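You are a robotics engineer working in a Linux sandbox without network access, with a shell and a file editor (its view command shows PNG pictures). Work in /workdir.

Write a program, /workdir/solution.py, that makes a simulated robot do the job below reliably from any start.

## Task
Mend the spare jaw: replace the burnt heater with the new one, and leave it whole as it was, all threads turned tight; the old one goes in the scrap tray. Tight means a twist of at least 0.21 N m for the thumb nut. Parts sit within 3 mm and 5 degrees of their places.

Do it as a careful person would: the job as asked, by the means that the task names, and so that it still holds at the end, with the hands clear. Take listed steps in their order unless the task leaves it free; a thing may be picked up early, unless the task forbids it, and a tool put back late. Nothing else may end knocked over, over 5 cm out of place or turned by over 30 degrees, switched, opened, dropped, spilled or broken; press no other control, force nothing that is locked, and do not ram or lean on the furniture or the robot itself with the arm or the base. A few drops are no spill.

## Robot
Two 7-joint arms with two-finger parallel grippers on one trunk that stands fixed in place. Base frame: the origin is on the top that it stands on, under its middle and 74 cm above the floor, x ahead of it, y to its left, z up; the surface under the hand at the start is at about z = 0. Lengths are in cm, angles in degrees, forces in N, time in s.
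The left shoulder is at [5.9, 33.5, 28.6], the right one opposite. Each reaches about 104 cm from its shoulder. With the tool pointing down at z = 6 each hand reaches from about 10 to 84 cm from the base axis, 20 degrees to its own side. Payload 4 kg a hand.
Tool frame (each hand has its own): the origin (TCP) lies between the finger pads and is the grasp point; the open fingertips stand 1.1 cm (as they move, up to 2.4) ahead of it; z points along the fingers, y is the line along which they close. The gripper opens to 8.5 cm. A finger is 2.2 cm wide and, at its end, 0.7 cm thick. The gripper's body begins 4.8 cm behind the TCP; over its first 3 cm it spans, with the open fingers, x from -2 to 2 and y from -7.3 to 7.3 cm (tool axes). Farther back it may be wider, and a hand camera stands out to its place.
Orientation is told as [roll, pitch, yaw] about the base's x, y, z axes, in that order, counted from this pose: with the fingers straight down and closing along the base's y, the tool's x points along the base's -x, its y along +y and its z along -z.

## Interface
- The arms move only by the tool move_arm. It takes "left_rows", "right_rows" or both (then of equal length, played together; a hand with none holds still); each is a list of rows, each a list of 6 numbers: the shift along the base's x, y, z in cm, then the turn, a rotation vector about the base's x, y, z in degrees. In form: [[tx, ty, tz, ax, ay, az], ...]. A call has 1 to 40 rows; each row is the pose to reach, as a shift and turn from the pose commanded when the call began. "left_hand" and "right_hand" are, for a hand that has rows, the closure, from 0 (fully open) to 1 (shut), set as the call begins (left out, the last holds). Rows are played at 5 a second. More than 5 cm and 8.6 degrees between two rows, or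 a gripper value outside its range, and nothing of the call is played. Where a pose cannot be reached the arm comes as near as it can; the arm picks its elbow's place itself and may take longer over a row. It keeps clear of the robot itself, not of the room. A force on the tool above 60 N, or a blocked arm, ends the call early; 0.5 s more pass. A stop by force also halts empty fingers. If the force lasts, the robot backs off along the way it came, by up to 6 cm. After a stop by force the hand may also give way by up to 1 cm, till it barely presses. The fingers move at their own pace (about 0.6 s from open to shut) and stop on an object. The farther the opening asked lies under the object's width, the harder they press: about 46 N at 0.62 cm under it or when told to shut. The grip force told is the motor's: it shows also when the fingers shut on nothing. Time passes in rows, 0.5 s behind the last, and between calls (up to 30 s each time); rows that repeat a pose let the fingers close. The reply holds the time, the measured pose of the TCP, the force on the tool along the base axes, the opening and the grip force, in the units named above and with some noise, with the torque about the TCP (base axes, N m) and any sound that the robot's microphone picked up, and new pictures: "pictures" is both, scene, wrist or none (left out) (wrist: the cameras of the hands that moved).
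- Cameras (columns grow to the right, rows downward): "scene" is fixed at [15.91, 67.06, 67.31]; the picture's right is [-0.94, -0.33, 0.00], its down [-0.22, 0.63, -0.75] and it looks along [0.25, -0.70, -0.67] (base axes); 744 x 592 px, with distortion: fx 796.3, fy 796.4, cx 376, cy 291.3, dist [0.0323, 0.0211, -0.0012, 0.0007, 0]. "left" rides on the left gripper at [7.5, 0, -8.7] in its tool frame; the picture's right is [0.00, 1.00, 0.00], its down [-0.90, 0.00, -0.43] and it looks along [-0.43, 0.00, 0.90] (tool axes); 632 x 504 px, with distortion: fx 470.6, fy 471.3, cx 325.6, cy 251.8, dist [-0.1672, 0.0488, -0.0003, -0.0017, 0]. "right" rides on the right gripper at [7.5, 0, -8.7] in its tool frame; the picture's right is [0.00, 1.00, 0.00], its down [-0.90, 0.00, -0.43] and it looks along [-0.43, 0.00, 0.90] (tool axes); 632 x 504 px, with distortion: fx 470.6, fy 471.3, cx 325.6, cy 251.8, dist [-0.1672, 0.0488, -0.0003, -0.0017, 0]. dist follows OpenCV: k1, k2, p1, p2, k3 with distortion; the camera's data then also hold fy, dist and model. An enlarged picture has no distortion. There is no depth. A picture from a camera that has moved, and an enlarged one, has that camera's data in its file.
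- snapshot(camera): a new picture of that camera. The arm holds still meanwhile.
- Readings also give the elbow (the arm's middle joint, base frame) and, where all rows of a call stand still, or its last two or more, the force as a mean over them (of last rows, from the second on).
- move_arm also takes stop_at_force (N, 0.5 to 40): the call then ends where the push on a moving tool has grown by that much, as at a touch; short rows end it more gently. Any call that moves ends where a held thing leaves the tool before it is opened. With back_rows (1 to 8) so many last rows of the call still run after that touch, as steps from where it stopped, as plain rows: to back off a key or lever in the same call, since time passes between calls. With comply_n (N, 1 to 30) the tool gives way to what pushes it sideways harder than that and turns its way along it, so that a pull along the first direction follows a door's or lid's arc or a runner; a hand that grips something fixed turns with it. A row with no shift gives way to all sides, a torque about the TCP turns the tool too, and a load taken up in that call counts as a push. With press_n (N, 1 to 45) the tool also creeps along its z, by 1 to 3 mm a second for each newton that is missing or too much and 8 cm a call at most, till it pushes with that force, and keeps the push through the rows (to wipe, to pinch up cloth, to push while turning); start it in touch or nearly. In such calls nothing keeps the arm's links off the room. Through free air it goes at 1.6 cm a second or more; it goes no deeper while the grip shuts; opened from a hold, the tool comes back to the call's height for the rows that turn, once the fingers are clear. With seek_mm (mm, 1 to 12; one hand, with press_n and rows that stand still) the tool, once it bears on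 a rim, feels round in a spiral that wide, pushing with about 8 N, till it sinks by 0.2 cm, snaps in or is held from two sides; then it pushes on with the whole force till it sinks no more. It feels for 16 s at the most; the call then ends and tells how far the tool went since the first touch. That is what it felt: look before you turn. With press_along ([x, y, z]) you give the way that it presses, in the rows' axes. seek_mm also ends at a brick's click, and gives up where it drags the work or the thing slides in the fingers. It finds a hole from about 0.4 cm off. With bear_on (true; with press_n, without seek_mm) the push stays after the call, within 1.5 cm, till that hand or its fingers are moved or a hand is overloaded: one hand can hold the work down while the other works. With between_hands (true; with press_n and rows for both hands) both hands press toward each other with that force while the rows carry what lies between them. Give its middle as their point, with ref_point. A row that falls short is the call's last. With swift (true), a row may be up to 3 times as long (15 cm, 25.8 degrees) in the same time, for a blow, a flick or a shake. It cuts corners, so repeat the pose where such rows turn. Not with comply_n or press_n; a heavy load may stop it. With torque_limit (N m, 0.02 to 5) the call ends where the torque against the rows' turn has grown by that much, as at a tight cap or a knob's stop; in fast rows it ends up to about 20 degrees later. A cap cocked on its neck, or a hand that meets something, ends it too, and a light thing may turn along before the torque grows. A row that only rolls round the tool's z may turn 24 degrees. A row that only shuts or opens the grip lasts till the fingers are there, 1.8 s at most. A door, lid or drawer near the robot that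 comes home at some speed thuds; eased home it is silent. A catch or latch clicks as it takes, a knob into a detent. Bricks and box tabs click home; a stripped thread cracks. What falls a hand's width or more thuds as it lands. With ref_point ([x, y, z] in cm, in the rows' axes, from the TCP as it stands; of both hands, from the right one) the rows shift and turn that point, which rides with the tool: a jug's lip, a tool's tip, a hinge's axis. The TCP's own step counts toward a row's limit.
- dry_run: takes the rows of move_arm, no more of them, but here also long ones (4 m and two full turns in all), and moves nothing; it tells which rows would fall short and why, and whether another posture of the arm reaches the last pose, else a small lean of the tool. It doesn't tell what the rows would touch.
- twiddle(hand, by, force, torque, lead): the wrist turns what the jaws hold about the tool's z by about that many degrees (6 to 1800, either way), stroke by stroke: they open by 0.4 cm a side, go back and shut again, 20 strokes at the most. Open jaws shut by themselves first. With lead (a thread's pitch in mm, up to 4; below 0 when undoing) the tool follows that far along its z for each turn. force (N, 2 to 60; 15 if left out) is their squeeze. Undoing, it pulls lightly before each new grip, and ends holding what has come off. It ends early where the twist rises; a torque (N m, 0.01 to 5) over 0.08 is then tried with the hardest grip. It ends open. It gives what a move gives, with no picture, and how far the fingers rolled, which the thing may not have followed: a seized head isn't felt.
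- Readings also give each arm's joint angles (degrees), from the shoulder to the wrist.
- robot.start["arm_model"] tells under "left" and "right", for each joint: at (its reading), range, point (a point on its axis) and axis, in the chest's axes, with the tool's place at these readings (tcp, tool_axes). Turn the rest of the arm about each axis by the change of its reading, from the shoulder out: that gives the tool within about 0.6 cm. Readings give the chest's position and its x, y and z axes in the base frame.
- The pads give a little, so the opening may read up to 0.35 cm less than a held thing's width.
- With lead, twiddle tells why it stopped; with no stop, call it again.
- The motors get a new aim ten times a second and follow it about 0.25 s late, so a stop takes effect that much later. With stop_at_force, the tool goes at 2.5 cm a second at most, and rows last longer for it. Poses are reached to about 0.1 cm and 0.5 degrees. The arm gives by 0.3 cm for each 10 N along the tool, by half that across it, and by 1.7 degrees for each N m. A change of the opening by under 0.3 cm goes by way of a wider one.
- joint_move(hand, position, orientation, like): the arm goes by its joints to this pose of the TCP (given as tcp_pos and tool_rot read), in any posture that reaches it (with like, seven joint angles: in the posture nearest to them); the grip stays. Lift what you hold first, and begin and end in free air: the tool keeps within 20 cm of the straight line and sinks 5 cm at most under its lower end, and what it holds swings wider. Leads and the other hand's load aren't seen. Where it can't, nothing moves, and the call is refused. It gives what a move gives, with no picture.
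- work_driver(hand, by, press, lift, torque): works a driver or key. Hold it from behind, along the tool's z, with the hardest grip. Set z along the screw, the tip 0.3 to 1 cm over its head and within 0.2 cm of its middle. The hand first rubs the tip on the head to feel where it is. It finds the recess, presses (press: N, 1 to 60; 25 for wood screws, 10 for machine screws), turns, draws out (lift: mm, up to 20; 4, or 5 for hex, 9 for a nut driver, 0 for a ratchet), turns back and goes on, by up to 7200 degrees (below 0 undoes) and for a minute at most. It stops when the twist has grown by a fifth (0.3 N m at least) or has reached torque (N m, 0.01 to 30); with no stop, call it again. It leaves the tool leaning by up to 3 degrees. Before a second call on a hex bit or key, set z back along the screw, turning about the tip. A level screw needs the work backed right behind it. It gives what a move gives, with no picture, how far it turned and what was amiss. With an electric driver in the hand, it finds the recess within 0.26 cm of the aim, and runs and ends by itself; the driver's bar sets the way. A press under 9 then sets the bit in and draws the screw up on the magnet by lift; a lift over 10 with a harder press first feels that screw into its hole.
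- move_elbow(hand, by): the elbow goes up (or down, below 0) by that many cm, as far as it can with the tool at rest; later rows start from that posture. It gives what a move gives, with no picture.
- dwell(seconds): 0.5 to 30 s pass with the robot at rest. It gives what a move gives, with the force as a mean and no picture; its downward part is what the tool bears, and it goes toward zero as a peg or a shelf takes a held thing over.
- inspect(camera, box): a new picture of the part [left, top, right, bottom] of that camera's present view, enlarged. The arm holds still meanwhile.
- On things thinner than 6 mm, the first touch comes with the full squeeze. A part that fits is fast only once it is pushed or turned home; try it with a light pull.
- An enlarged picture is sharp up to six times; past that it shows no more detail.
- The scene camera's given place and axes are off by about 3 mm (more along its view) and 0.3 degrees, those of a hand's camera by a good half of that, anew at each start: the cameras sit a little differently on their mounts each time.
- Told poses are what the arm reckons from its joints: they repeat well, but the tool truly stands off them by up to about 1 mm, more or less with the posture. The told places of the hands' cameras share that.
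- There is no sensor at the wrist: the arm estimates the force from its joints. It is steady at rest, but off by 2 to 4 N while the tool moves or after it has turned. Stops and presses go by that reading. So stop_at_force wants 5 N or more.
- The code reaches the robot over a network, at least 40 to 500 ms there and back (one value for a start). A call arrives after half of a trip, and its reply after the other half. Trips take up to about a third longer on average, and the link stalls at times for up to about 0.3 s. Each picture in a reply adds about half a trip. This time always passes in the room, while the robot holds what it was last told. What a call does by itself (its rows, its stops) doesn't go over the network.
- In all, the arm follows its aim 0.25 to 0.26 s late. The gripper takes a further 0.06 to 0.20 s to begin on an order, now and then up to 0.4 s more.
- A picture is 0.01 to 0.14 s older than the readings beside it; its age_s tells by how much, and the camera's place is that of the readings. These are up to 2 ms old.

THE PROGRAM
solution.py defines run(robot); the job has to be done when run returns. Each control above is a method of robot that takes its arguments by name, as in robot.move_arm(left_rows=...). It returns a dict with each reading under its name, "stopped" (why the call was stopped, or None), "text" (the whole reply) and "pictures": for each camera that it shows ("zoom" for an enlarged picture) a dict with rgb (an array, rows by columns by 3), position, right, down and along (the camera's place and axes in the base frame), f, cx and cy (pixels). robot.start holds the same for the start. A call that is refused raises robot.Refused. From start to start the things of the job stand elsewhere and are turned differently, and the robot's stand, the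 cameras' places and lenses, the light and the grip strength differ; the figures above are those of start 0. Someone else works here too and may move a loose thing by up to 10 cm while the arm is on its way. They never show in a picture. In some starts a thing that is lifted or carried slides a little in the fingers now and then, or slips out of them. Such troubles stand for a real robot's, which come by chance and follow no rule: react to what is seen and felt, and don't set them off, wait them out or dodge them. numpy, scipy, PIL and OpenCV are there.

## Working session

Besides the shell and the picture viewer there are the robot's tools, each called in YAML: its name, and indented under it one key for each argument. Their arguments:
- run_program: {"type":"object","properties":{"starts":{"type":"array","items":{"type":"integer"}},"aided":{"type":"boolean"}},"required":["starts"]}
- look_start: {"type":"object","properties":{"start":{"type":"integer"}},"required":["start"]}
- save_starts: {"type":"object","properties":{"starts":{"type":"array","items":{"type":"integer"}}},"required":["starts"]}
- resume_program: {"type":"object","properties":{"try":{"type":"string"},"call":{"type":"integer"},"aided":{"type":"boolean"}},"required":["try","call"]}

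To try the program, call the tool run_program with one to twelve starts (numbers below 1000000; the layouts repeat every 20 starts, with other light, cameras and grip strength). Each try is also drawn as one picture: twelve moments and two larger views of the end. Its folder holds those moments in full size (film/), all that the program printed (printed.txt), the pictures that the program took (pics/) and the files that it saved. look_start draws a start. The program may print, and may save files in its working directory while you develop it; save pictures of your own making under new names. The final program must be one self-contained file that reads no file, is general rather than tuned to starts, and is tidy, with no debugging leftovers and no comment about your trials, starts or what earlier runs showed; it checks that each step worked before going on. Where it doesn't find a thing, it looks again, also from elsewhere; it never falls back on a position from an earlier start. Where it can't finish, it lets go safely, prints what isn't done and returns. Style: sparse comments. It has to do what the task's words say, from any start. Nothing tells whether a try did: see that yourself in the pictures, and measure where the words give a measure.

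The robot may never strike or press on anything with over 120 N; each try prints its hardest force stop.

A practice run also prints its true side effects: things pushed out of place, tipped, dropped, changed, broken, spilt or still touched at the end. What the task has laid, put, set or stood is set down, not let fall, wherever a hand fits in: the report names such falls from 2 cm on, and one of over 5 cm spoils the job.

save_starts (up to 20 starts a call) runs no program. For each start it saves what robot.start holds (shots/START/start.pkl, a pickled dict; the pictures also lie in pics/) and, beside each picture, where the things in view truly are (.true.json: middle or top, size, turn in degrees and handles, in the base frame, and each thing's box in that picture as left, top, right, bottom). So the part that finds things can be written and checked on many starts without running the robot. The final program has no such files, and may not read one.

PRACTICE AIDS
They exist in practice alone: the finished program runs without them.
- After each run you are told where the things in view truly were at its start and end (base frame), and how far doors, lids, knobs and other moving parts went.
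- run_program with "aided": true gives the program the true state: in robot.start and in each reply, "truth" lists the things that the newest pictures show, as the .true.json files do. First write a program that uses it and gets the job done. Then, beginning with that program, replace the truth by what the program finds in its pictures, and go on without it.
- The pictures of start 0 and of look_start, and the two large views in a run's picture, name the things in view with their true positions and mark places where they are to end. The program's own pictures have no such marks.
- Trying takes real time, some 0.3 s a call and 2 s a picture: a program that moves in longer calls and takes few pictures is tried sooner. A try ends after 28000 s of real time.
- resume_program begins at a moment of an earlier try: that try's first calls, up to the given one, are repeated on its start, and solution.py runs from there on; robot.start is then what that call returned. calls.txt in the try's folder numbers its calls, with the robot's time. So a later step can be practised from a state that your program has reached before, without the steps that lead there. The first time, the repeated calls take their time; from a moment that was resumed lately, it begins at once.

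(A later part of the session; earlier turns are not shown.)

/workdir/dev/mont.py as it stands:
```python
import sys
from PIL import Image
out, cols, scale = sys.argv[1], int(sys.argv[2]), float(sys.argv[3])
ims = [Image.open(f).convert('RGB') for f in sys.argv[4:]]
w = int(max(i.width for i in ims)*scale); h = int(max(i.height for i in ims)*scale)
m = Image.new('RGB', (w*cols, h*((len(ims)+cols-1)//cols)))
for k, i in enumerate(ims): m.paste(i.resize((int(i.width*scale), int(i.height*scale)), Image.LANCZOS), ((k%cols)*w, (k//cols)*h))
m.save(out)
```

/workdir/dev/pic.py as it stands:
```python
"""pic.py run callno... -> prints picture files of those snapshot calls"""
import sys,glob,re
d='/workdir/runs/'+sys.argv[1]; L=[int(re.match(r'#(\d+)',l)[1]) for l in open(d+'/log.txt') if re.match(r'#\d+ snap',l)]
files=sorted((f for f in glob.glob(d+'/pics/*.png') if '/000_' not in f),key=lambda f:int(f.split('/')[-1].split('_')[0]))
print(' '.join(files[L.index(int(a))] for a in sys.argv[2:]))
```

View /tmp/m.png

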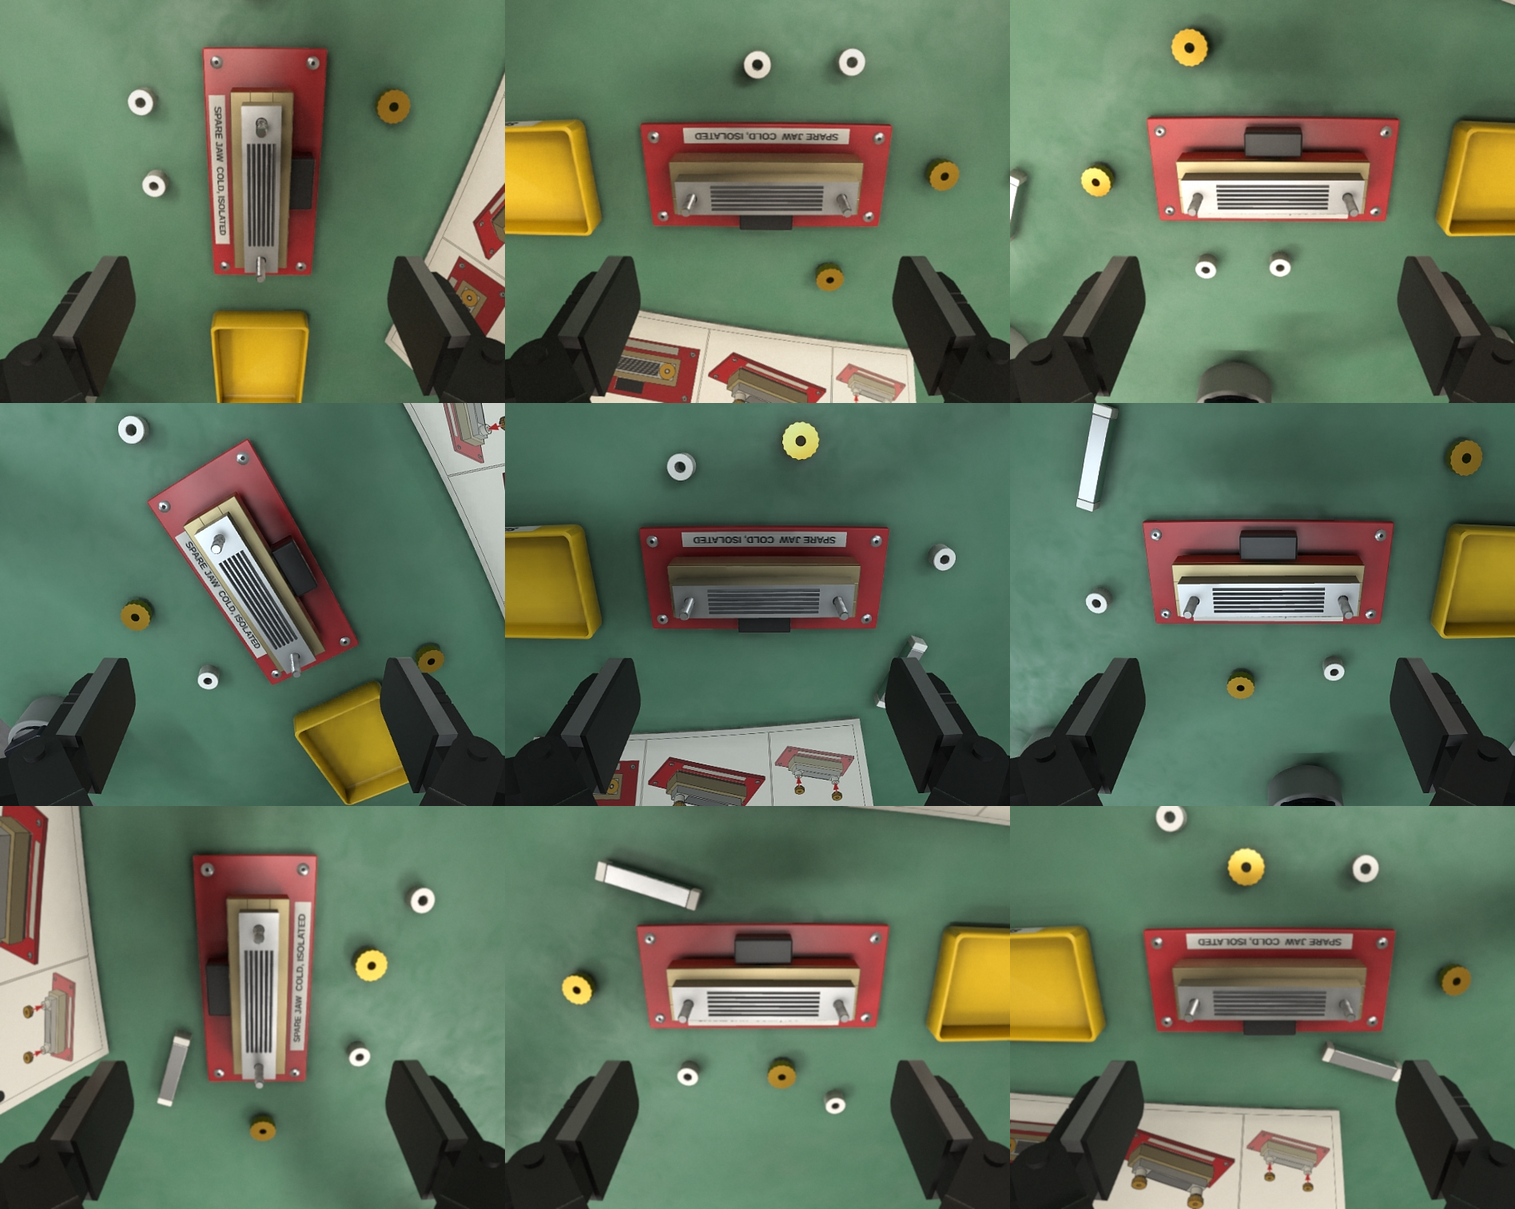

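```bash
cd /workdir && for s in 804 819; do ls runs/025_start$s/pics | grep png | tr '\n' ' ' | sed 's/.png//g; s/_right/r/g; s/_left/l/g'; echo; done; ls runs/025_start811/pics | grep png | tr '\n' ' ' | sed 's/.png//g; s/_right/r/g; s/_left/l/g'; P=runs/025_start811/pics; python dev/mont.py /tmp/m.png 3 0.8 $P/201_right.png $P/204_right.png $P/208_right.png $P/230_right.png $P/234_right.png $P/237_right.png $(python dev/pic.py 024_start704 $(awk '/^#60[0-9] snap|^#61[0-9] snap/ {print substr($1,2)}' runs/024_start704/log.txt | head -3))
```

```text
000l 000r 000_scene 006_scene 010r 014r 018r 023r 030r 033r 037r 040r 044r 095r 101r 149r 152r 157r 169r 177r 181r 185r 197r 202r 214r 219r 230r 233r 238r 243r 246r 252r 259r 263r 266r 270r 273r 280r 283r 291l 294l 297l 300l 306r 309r 312r 316r 322l 325l 328l 331l 334l 340l 344l 357l 360l 364l 372r 375r 378r 382r 385r 392r 395r 402l 406l 409l 412l 415l 418l 423r 426r 429r 434r 439l 443l 446l 449l 460l 469l 472l 476l 483r 486r 489r 493r 497r 501r 504r 507r 513r 519r 527l 530l 533l 536l 541r 544r 547r 552r 557l 561l 564l 567l 570l 574l 577l 585r 588r 594r 597r 608r 616r 619r 624r 634r 641r 644r 646r 656r 662r 666r 668r 680r 687r 691r 693r 703r 709r 713r 715r 725r 731r 736r 738r 748r 808r 812r 814r 824r 886r 
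000l 000r 000_scene 006_scene 011r 014r 018r 023r 030r 034r 037r 041r 045r 095r 102r 147r 153r 164r 169r 178r 184r 196r 199r 203r 207r 210r 213r 218r 221r 225r 228r 236l 239l 242l 245l 251r 254r 257r 263r 270r 273r 278r 283l 286l 289l 292l 299l 305l 312l 326l 334l 342l 350l 354l 357l 373r 382r 385r 389r 401r 408r 411r 413r 423r 431r 437r 443r 449r 455r 461r 467r 475r 481r 487r 490r 492r 502r 509r 513r 515r 526r 532r 536r 538r 545r 551r 555r 557r 566r 572r 576r 578r 588r 641r 646r 648r 658r 711r 
000l 000r 000_scene 007_scene 011r 015r 018r 023r 030r 033r 037r 040r 044r 095r 102r 147r 153r 164r 170r 180r 185r 201r 204r 208r 230r 234r 237r 241r 244r 247r 251r 254r 259r 262r 265r 268r 273r 281l 284l 287l 290l 296r 299r 302r 306r 312l 315l 318l 321l 324l 328l 331l 339r 342r 345r 349r 352r 356r 360r 363r 366r 370r 378l 381l 384l 387l 392r 396r 399r 403r 408l 411l 414l 417l 421l 425l 428l 435r 438r 441r 446r 449r 453r 456r 459r 462r 466r 474l 477l 480l 483l 488r 491r 494r 499r 504l 507l 510l 513l 516l 520l 523l 531r 534r 537r 541r 544r 548r 551r 554r 557r 561r 569l 572l 575l 578l 583r 586r 589r 593r 599l 602l 605l 608l 
```

View /tmp/m.png

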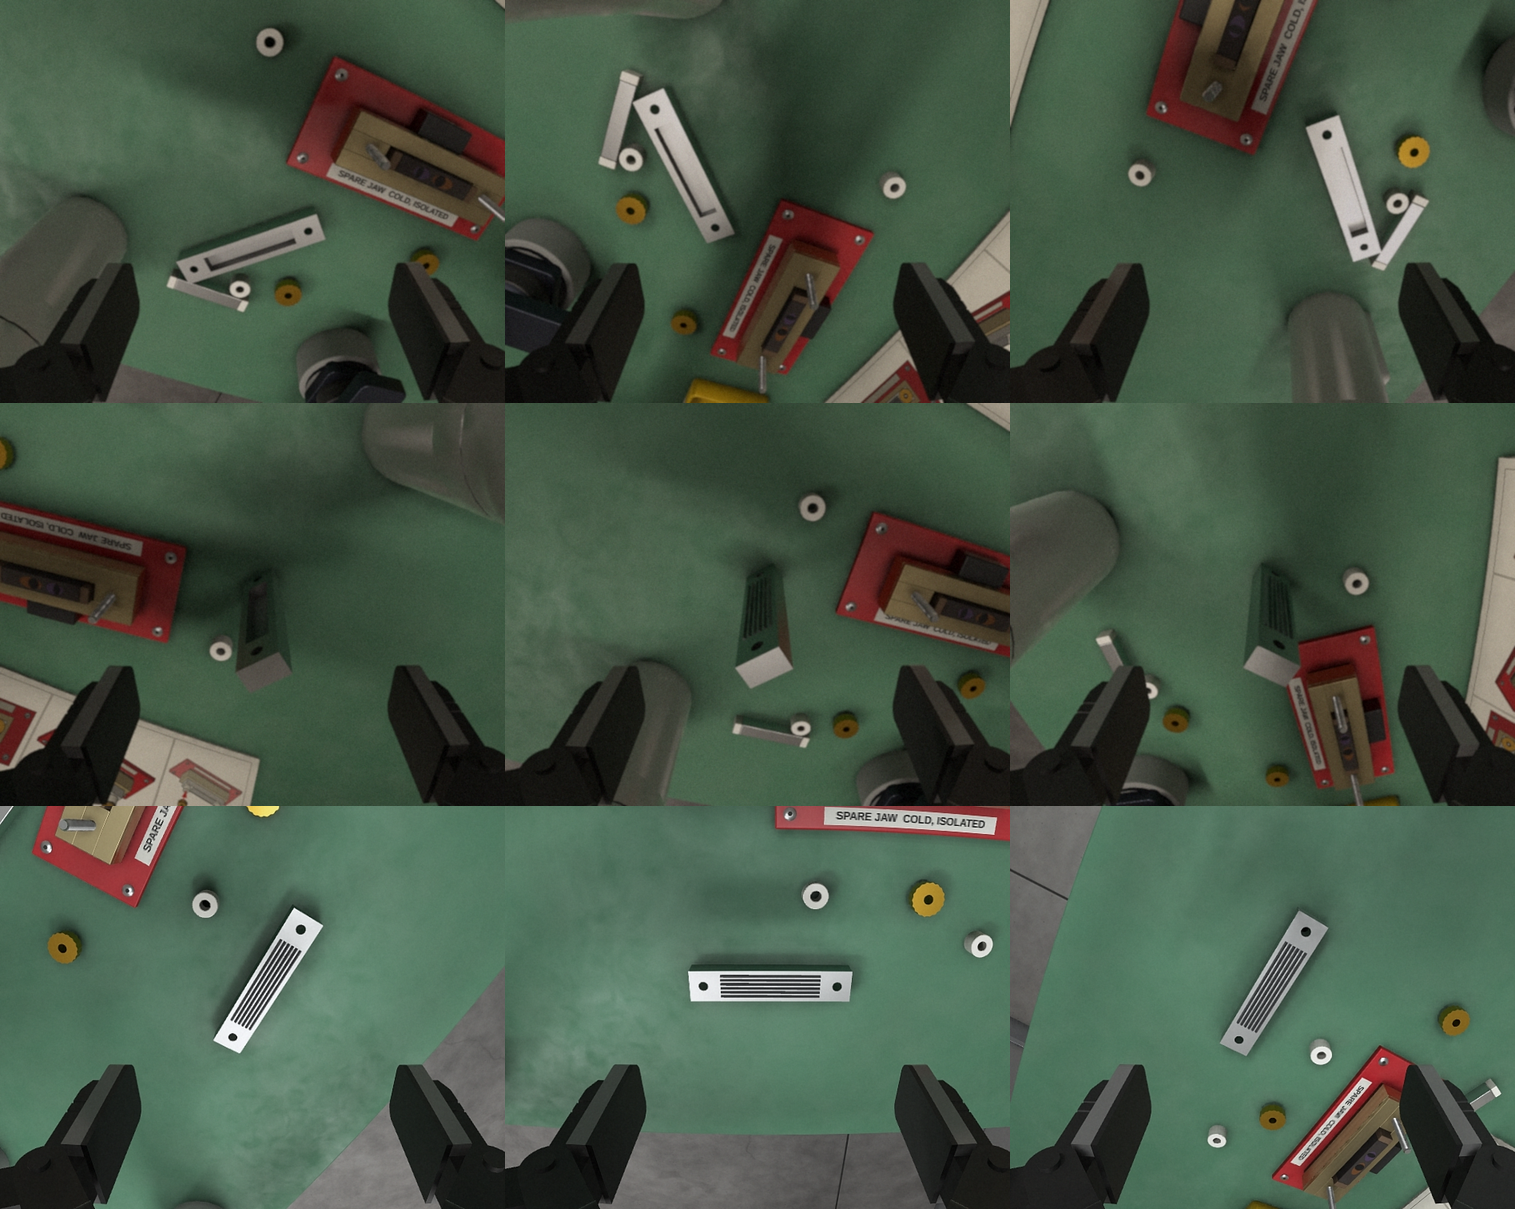

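```bash
cd /workdir; ls; wc -l src/*.py; cat build.sh
```

```text
build.sh
dev
fallback_020.py
fallback_v2.py
pics
runs
shots
solution.py
src
src_v1
start0
  165 src/arm.py
  115 src/edges.py
  173 src/find.py
   81 src/head.py
  652 src/job.py
   36 src/kin.py
  146 src/plan.py
   99 src/room.py
  100 src/things.py
   61 src/view.py
 1628 total
#!/bin/sh
# build.sh [extra files]: join src into solution.py
cd /workdir && python - "$@" <<'P'
import sys, ast
names = [f'src/{n}.py' for n in 'head kin view edges things find room plan arm job'.split()] + sys.argv[1:]
s = '\n\n\n'.join(open(n).read().strip('\n') for n in names) + '\n'
ast.parse(s); open('solution.py', 'w').write(s); print(s.count('\n'), 'lines')
P
```

```bash
cd /workdir; cat src/job.py | sed -n 1,420p
```

```text
SEAT, BENCH, TRAY = "on the jaw", "on the bench", "in the scrap tray"
HAND, ASTRAY, LOST = "in the hand", "astray", "lost"
PATIENCE = 900
STROKE = 176.0
LEAD = 0.125 * STROKE / 360
NUDGES = [(0, 0), (0.12, 0), (-0.12, 0), (0, 0.12), (0, -0.12), (0.24, 0), (-0.24, 0), (0, 0.22), (0, -0.22)]


@dataclass(eq=False)
class Part:
    """A loose part. Its `home` is its pose on the jaw, `along` the way there from the jaw's middle."""
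    kind: Kind
    along: float = 0.0
    place: str = SEAT
    home: np.ndarray = None
    pose: np.ndarray = None


@dataclass
class Grasp:
    """A way to take a part.

    `pose` is the part's pose with the hand's yaw, `hold` its middle in the tool's frame followed by the hand's
    pitch against it, `end` the pitch at which it will be set down and `level` the height of the carry.
    """
    pose: np.ndarray
    hold: np.ndarray
    end: float
    level: float
    cost: float

    def way_up(self, down):
        """The hand's way from the grasp: straight up, then on to the carry, drawing back if it leans over the bench."""
        back = np.r_[axes(down[3])[:, 0] * 10 * sin(down[4]) * (self.pose[2] < 2), 0, 0]
        return at_height(down, min(down[2] + 4.4, self.level)), at_height(down + back, self.level)


def hand_poses(poses, holds):
    """Where the hand must be for a held part to have these poses."""
    hands = turned(poses, 0, holds[..., 3])
    hands[..., :3] -= (tool_axes(hands[..., 3], hands[..., 4]) @ holds[..., :3, None])[..., 0]
    return hands


def hold_for(kind, lie, end, pitch, shift, bite):
    """The hold on a part that lies at one pitch and is to end at another, with the fingertips over the ground."""
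    depth = min(kind.rest(lie), 1.2) - bite - 1.1 * abs(sin(pitch))
    tip = shift * axes(0, lie)[:, 0] - [0.65 * sin(2 * pitch), 0, depth]
    rise = axes(0, end - lie)[2]
    tip += rise * max(0.1 + 1.1 * abs(sin(pitch + end - lie)) - tip @ rise - kind.rest(end), 0)
    return np.r_[UP * TIP - tip @ tool_axes(0, pitch), pitch - lie]


def turns_left(kind, pitch):
    """How many quarter turns it takes to get a part upright."""
    quarters = round(abs(pitch) / 90)
    return 2 - quarters if kind is BAR_ON_EDGE else quarters


def grasps_for(part, plain):
    """The ways to take a part, or only the plainest. Those that turn it towards upright cost the least."""
    kind, found = part.kind, []
    period = 360 if kind.top else 180
    tilt, reach = wrap(part.pose[4], period), 0.5 if kind.round else 2.6
    ends = [end for end in (0, 90, -90, 180) if end <= period / 2 and turns_left(kind, end) <= turns_left(kind, tilt)]
    spins = range(0, 360, 30) if kind.round and tilt % 180 == 0 else (0, 180)
    styles = [(0, False)] if plain or part.place == SEAT else product((0, reach, -reach), (False, True))
    for (shift, shallow), pitch, spin, end in product(styles, (0, 12, -12, 24, -24, 36, -42, 48), spins, ends):
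        last = -wrap((-tilt if spin == 180 else tilt) - end - pitch, period)
        if -45 < last < 56:
            lie = pitch + end - last
            bite = 0.95 if shallow else kind.bite if pitch == last == 0 or part.place == SEAT else 0.2
            level = CARRY + (kind.half[0] + abs(shift)) * max(abs(sin(lie)), abs(sin(end)))
            cost = (abs(pitch) + abs(last)) / 6 + 4 * bool(shift) + 5 * shallow + 70 * turns_left(kind, end)
            pose = np.r_[turned(part.pose, spin)[:4], lie]
            found.append(Grasp(pose, hold_for(kind, lie, end, pitch, shift, bite), end, level, cost))
    least = min(grasp.cost for grasp in found)
    return [grasp for grasp in found if not plain or grasp.cost < least + 1]


def settle(kind, fit):
    """The sort and the pose of a located part, as the hand has to deal with it."""
    *middle, yaw, pitch, roll = fit
    if abs(cos(pitch)) < 0.2:
        yaw, roll = yaw - roll * np.sign(sin(pitch)), 0
    if abs(wrap(pitch, 90)) < 1 + 10 / kind.half[0]:
        pitch = 90.0 * round(pitch / 90)
    if kind is BAR and abs(roll) > 45:
        kind = BAR_ON_EDGE
    return kind, np.r_[middle[:2], max(middle[2], kind.rest(pitch)), yaw, wrap(pitch, 360 if kind.top else 180)]


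class Job:
    def __init__(self, robot):
        self.robot = robot
        self.room = Room()
        self.arms = [Arm(robot, side, self.room) for side in ("right", "left")]
        self.arm = self.main = self.arms[0]
        self.nuts, self.sleeves = ([Part(kind, along) for along in (-STUD, STUD)] for kind in (NUT, SLEEVE))
        self.bar, self.burnt, self.heater = Part(BAR), Part(BURNT), Part(HEATER, place=LOST)
        self.parts = [*self.nuts, *self.sleeves, self.bar, self.burnt, self.heater]
        self.jaw = self.tray = self.grasp = None
        self.rescuing, self.misses = False, []

    # Getting about

    def plan(self, routes, costs, arms, part=None, holds=None, thorough=False):
        """Plans for an open hand, or for one that handles a part with one hold for each route."""
        hands, spared = hand_spheres(WIDE, np.zeros((2, 3))) * np.ones((len(routes), 1, 1)), []
        if part:
            hands[:] = hand_spheres(part.kind.opening, np.zeros((2, 3)))
            span = (part.kind.half[0] - 0.6) * tool_axes(0, holds[:, 3])[:, 0]
            hands[:, :2, :3] = np.stack([holds[:, :3] + span, holds[:, :3] - span], 1)
            spared = [other for other in self.parts if other is part or other.place == SEAT and part.place != ASTRAY]
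        plans = []
        for arm in arms if len(routes) else ():
            extra = 0 if arm is self.arm or self.arm.parked else 6
            plans += arm.planner.choose(arm, routes, costs + extra, hands, spared, thorough)
        return sorted(plans, key=lambda plan: plan.cost)

    def approach(self, plans, opening=None):
        """Bring a hand to the start of the best route that the arm confirms it can follow."""
        tried = []
        for plan in plans:
            if len(tried) == 5:
                break
            if any(plan.arm is other.arm and np.abs(plan.route - other.route).max() < 8 for other in tried):
                continue
            if plan.posture is None and tried and not self.arm.load:
                continue
            tried.append(plan)
            if plan.arm is not self.arm:
                self.arm.park()
                self.arm = plan.arm
            if plan.posture is not None:
                self.arm.swing(plan.posture)
            lead = at_height(self.arm.pose, max(self.arm.pose[2], CARRY))
            if self.arm.can_follow(np.vstack([lead, plan.route])):
                self.arm.go(lead)
                self.arm.go(plan.route[0], opening=opening)
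                return plan
            self.arm.planner.failures.append(plan.route[:2][-1])
        return None

    def look_from(self, poses, costs, arms):
        if not self.approach(self.plan(poses[:, None], costs, arms), WIDE):
            return None
        view = self.arm.look()
        self.room.carve(view)
        return view

    def look_at(self, point, distance, yaws, arms):
        yaws, pitches = np.array(list(product(yaws, (0, -15, 15, -30, 30))), float).T
        eye = CAMERA + distance * np.array([-0.36, 0, 0.93])
        poses = np.c_[[*point[:2], 0] - tool_axes(yaws, pitches) @ eye, yaws, pitches]
        return self.look_from(poses, np.abs(pitches) / 5, arms)

    def look_round(self, arm, x=33, y=-5):
        """Pictures of the bench on all sides, from high up."""
        for yaw in (0, 90, 180, 270)[::arm.sign]:
            poses = np.array([[x + further, y * arm.sign, HIGH, yaw, 0] for further in (0, 5)], float)
            view = self.look_from(poses, np.array([0.0, 3.0]), [arm])
            if view:
                yield view

    # Finding things

    def put(self, part, place, pose=None):
        part.place = place
        part.pose = part.pose if pose is None else np.array(pose, float)
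        self.room.note(part, [] if place in (HAND, LOST) else [part_box(part.kind, part.pose)])

    def set_jaw(self, place):
        self.jaw = place
        self.room.note("jaw", jaw_boxes(place))
        self.room.note("studs", boxes_at(place, [(x, 0, 0.35, 0.35, STUD_TOP) for x in (-STUD, STUD)]))
        for part in self.parts:
            part.home = pose_at(place + axes(place[2])[:, 0] * part.along, part.kind.seat)
            if part.place == SEAT:
                self.put(part, SEAT, part.home)

    def set_tray(self, place):
        self.tray = place
        self.room.note("tray", tray_boxes(place))

    def in_tray(self, pose):
        return (np.abs((pose[:2] - self.tray[:2]) @ axes(self.tray[2])[:2, :2]) < [4.5, 4.2]).all()

    def suspects(self, part, view, centre, radius):
        """Patches of the part's size in a picture that are no known thing, each with its score and place."""
        patches = ((score, np.array(place)) for score, *place in part_candidates(view, part.kind, centre, radius))
        unknown = (patch for patch in patches if self.room.gap_to_things(at_height(patch[1], 0), [part]) > 0.3)
        return [patch for patch in islice(unknown, 4) if patch[0] > 0.6]

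    def sight(self, part, view, centre, radius):
        """Look in one picture for a part that stands upright on the bench, and note where it is."""
        kind, found = part.kind, []
        for score, guess in self.suspects(part, view, centre, radius):
            place, quality = fit_part(view, kind, guess, kind.rest())
            if quality > 0.55 and score + quality > 1.45:
                found.append((score + quality - 0.01 * np.linalg.norm(place[:2] - centre), place))
        if not found:
            return False
        place = max(found, key=lambda entry: entry[0])[1]
        if part.pose is not None:
            place[2] = part.pose[3] + (0 if kind.round else wrap(place[2] - part.pose[3], 180))
        self.put(part, BENCH, pose_at(place, kind.rest()))
        return True

    def leads(self, part):
        """Where to search for a part, and how widely: round its last pose, then wherever something is like it."""
        if part.pose is not None:
            yield part.pose[:2], 14
        for station, arm in product(((33, -5), (40, 26)), self.arms):
            for view in self.look_round(arm, *station):
                yield from ((place[:2], 6) for _, place in self.suspects(part, view, (35, 0), 60))
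            if arm is self.arms[0]:
                yield from ((self.jaw[:2], 14), (self.tray[:2], 9))

    def find(self, part):
        """Search from several sides for a part that may lie anywhere and in any way."""
        kind = part.kind = BAR if part is self.bar else part.kind
        part.place, searched, best = LOST, [], (0.6, None)

        def gap(points):
            return self.room.gap_to_things(points, [part, "studs"])

        for centre, radius in self.leads(part):
            if any(np.linalg.norm(centre - middle) + radius / 2 < width for middle, width in searched):
                continue
            searched.append((centre, radius))
            sides = self.arm.pose[3] + np.add.outer([0, 120, 240], [-30, 0, 30])
            views = [self.look_at(centre, 29 + kind.half[0], yaws, self.arms) for yaws in sides]
            for fit, quality in locate([view for view in views if view], kind, centre, radius, gap):
                quality -= 0.08 * sum(np.linalg.norm(fit[:3] - miss[:3]) < 1 for miss in self.misses)
                if quality > best[0] and gap(fit[:3]) > 0.3:
                    best = quality, fit
            if best[0] > 0.77:
                break
        if best[1] is None:
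            raise Mishap("it is nowhere to be seen")
        part.kind, pose = settle(kind, best[1])
        off = (pose - part.home)[:3]
        on_its_stud = kind is NUT and np.hypot(*off[:2]) < 0.5 and off[2] > -0.4 and abs(pose[4]) < 15
        self.put(part, *((SEAT, [*part.home[:2], pose[2], part.home[3], 0]) if on_its_stud else (ASTRAY, pose)))

    def survey(self):
        for arm in self.arms:
            arm.move(at_height(arm.pose, 42))
        for arm in self.arms:
            arm.park()
        views = [View(self.robot.snapshot(camera="scene")["pictures"]["scene"])]
        self.room.carve(views[0])
        for arm in self.arms:
            views += self.look_round(arm)
            jaw, tray = find_jaw(views), find_tray(views)
            if jaw is not None and tray is not None:
                break
        else:
            raise Mishap("the jaw or the scrap tray cannot be found")
        self.set_jaw(jaw)
        self.set_tray(tray)
        self.room.put_wall(axes(jaw[2])[:, 1])
        if not any(self.sight(self.heater, view, (35, 0), 50) for view in views[::-1]):
            self.find(self.heater)

    def choose_main(self):
        """Pick the arm that will work on the jaw. It must reach both nuts; the rest can be handed over."""
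        moves = [*((nut, BENCH, 200) for nut in self.nuts), (self.burnt, TRAY, 40), (self.heater, SEAT, 40)]

        def effort(arm):
            self.main = arm
            cramped = max(0, 36 - np.linalg.norm(arm.planner.shoulder - self.jaw[:2]))
            costs = [min([plan.cost for plan in self.pick_plans(part, goal)[0]] + [most]) for part, goal, most in moves]
            return sum(costs) + 5 * cramped

        self.arm.park()
        self.main = min(self.arms, key=effort)

    def measure_jaw(self):
        """Look at the jaw from four sides, to learn its place and how the working hand's camera sits."""
        arm = self.main
        for shift in (0, 45):
            views = []
            for side, distance in ((-130, 35), (-45, 41), (45, 31), (130, 41)):
                yaws = arm.planner.azimuth(self.jaw) + 180 + side + shift + np.array([-15, 0, 15])
                view = self.look_at(self.jaw, distance, yaws, [arm])
                if view:
                    views.append(view)
            found = [place for place in (find_jaw([view], self.jaw[:2], 12) for view in views) if place is not None]
            if len(views) > 2 and found:
                jaw, mount, quality = calibrate(views, np.r_[np.median(found, 0)[:2], self.jaw[2]])
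                if quality > 0.78:
                    arm.mount = mount
                    return self.set_jaw(jaw)
        raise Mishap("the jaw cannot be measured")

    def measure_tray(self):
        """Look at the scrap tray from close by. Gives the picture."""
        view = self.look_at(self.tray, 33, range(0, 360, 45), self.arms) or self.arm.look()
        tray = find_tray([view], self.tray[:2], 15)
        if tray is not None:
            self.set_tray(tray)
        return view

    # Choosing where and how

    def targets(self, part, goal, end):
        """Poses in which a part may be set down, with their costs."""
        kind = part.kind
        if goal == SEAT:
            spins = np.arange(0, 360, 30) if kind.round else np.array([0] if kind is BAR else [0, 180])
            return turned(part.home, spins), 0.0 * spins
        if goal == TRAY:
            local = np.array(list(product((0, -1.8, 1.8), (0, -1.2, 1.2), (0, -20, 20, 180, 160, 200))))
            costs = np.abs(np.c_[local[:, :2], wrap(local[:, 2], 180)]) @ [3.0, 4.0, 0.2]
            return pose_at(self.tray + local @ axes(self.tray[2]).T, TRAY_FLOOR + kind.rest(end), end), costs
        poses, costs = self.parking(part, end)
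        spins = np.array([0]) if end % 180 else np.arange(0, 360, 60 if kind.round else 180)
        return turned(poses[:, None], spins).reshape(-1, 5), np.repeat(costs, len(spins))

    def parking(self, part, end):
        """Free poses on the bench near a part's seat, with costs that tell how well it can be taken again there."""
        kind, upright = part.kind, turns_left(part.kind, end) == 0
        yaws = np.arange(0, 360 if end % 180 else 1 if kind.round else 180, 45)
        places, width = self.room.spots(part, self.jaw[:2], self.jaw[2] + yaws, kind.rest(end + 90))
        reach = np.array([np.linalg.norm(places[:, :2] - arm.planner.shoulder, axis=1) for arm in self.arms])
        awkward = np.maximum(np.abs(reach - 46) - 14, 0)
        costs = 0.4 * np.linalg.norm(places[:, :2] - part.home[:2], axis=1) + 1.5 * np.maximum(4.5 - width, 0)
        costs += awkward[self.arms.index(self.main)] + 0.1 * awkward.sum(0) + 0.6 * np.maximum(16 - places[:, 0], 0)
        again = grasps_for(Part(kind, place=BENCH, pose=np.array([0, 0, kind.rest(end), 0, end])), True)
        stride = 2 if upright else 5
        best = np.argsort(costs)[::stride][:(360 if upright else 720) // len(again)]
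        holds = np.tile([grasp.hold for grasp in again], (len(best), 1))
        down = hand_poses((pose_at(places[best], 0)[:, None] + [grasp.pose for grasp in again]).reshape(-1, 5), holds)
        routes, ease = np.stack([at_height(down, again[0].level), down], 1), np.full(len(best), 200.0)
        for plan in self.plan(routes, 0 * down[:, 0], [self.main] if upright else self.arms, part, holds, True)[::-1]:
            ease[plan.index // len(again)] = plan.cost
        costs = costs[best] + 0.5 * (ease - ease.min(initial=200))
        good = np.argsort(costs)[:24 if upright else 60]
        return pose_at(places[best[good]], kind.rest(end), end), costs[good]

    @staticmethod
    def taking(part, grasp):
        down = hand_poses(grasp.pose, grasp.hold)
        freed = turned(down, STROKE if part.kind is NUT and part.place == SEAT else 0)
        return np.array([*grasp.way_up(down)[::-1], down, freed, *grasp.way_up(freed)])

    @staticmethod
    def deliveries(part, grasp, goal, poses):
        down = hand_poses(poses, grasp.hold)
        started = turned(down, -STROKE if part.kind is NUT and goal == SEAT else 0)
        return np.stack([at_height(down, grasp.level), down, started], 1)

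    def pick_plans(self, part, goal):
        """Plans to take a part so that it can then be brought to the goal, and the grasps that they count in."""
        grasps = grasps_for(part, goal == SEAT or part.place == SEAT and part.kind is not BURNT)
        takings, holds = np.array([self.taking(part, grasp) for grasp in grasps]), np.array([g.hold for g in grasps])
        costs = np.array([grasp.cost for grasp in grasps])
        arms = [self.main] if SEAT in (goal, part.place) else self.arms
        usable = list(dict.fromkeys(plan.index for plan in self.plan(takings, costs, arms, part, holds, True)))[:16]
        if not usable:
            return [], grasps
        targets = {end: self.targets(part, goal, end) for end in {grasps[i].end for i in usable}}
        onward, extras, which = [], [], []
        for i in usable:
            poses, extra = targets[grasps[i].end]
            spin = (grasps[i].pose - part.pose)[3] if part.kind is BAR and goal == SEAT else 0
            onward.append(self.deliveries(part, grasps[i], goal, turned(poses, spin)))
            extras, which = np.r_[extras, extra], which + [i] * len(poses)
        routes = np.concatenate([takings[which], np.vstack(onward)], 1)
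        plans = self.plan(routes, costs[which] + extras, arms, part, holds[which])
        return [replace(plan, route=plan.route[:takings.shape[1]], index=which[plan.index]) for plan in plans], grasps

    def delivery_plans(self, part, goal):
        grasp = self.grasp
        fit_for_seat = self.arm is self.main and not self.rescuing and abs(grasp.hold[0]) < 2 and abs(grasp.hold[3]) < 10
        if goal == SEAT and not fit_for_seat:
            return []
        poses, costs = self.targets(part, goal, grasp.end)
        routes = self.deliveries(part, grasp, goal, poses)
        return self.plan(routes, costs, [self.arm], part, np.tile(grasp.hold, (len(routes), 1)))

    # Handling parts

    def bring(self, part, goal):
        """Take a part to the goal from wherever it is, by way of the bench if need be."""
        deadline = self.arm.reply["time"] + PATIENCE
        for _ in range(14):
            if self.arm.reply["time"] > deadline and not self.arm.load:
                break
            try:
                self.back_off()
                if not self.arm.load:
                    self.pick(part, goal)
                if self.arm.load and self.deliver(part, goal):
                    return
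            except Mishap as mishap:
                print(f"{part.kind.name}: {mishap}")
        raise Mishap(f"the {part.kind.name} could not be put {goal}")

    def back_off(self):
        """Take stock of what the hand holds, and raise it clear of the work."""
        arm = self.arm
        if arm.load and not arm.grips(arm.load, LOOSELY):
            self.put(arm.load, LOST, [*arm.tcp[:2], *arm.load.pose[2:]])
            arm.load = None
        if not arm.load and arm.reading("gripper_force") > 10:
            arm.grip(arm.width + 1.2)
        level = self.grasp.level if self.grasp else CARRY
        if arm.tcp[2] < level - 0.5:
            arm.move(at_height(arm.pose, level), 1.0)

    def pick(self, part, goal):
        if part.place == LOST:
            self.find(part)
        kind, place = part.kind, part.place
        for aim in dict.fromkeys([BENCH if place == ASTRAY and goal == SEAT else goal, BENCH]):
```

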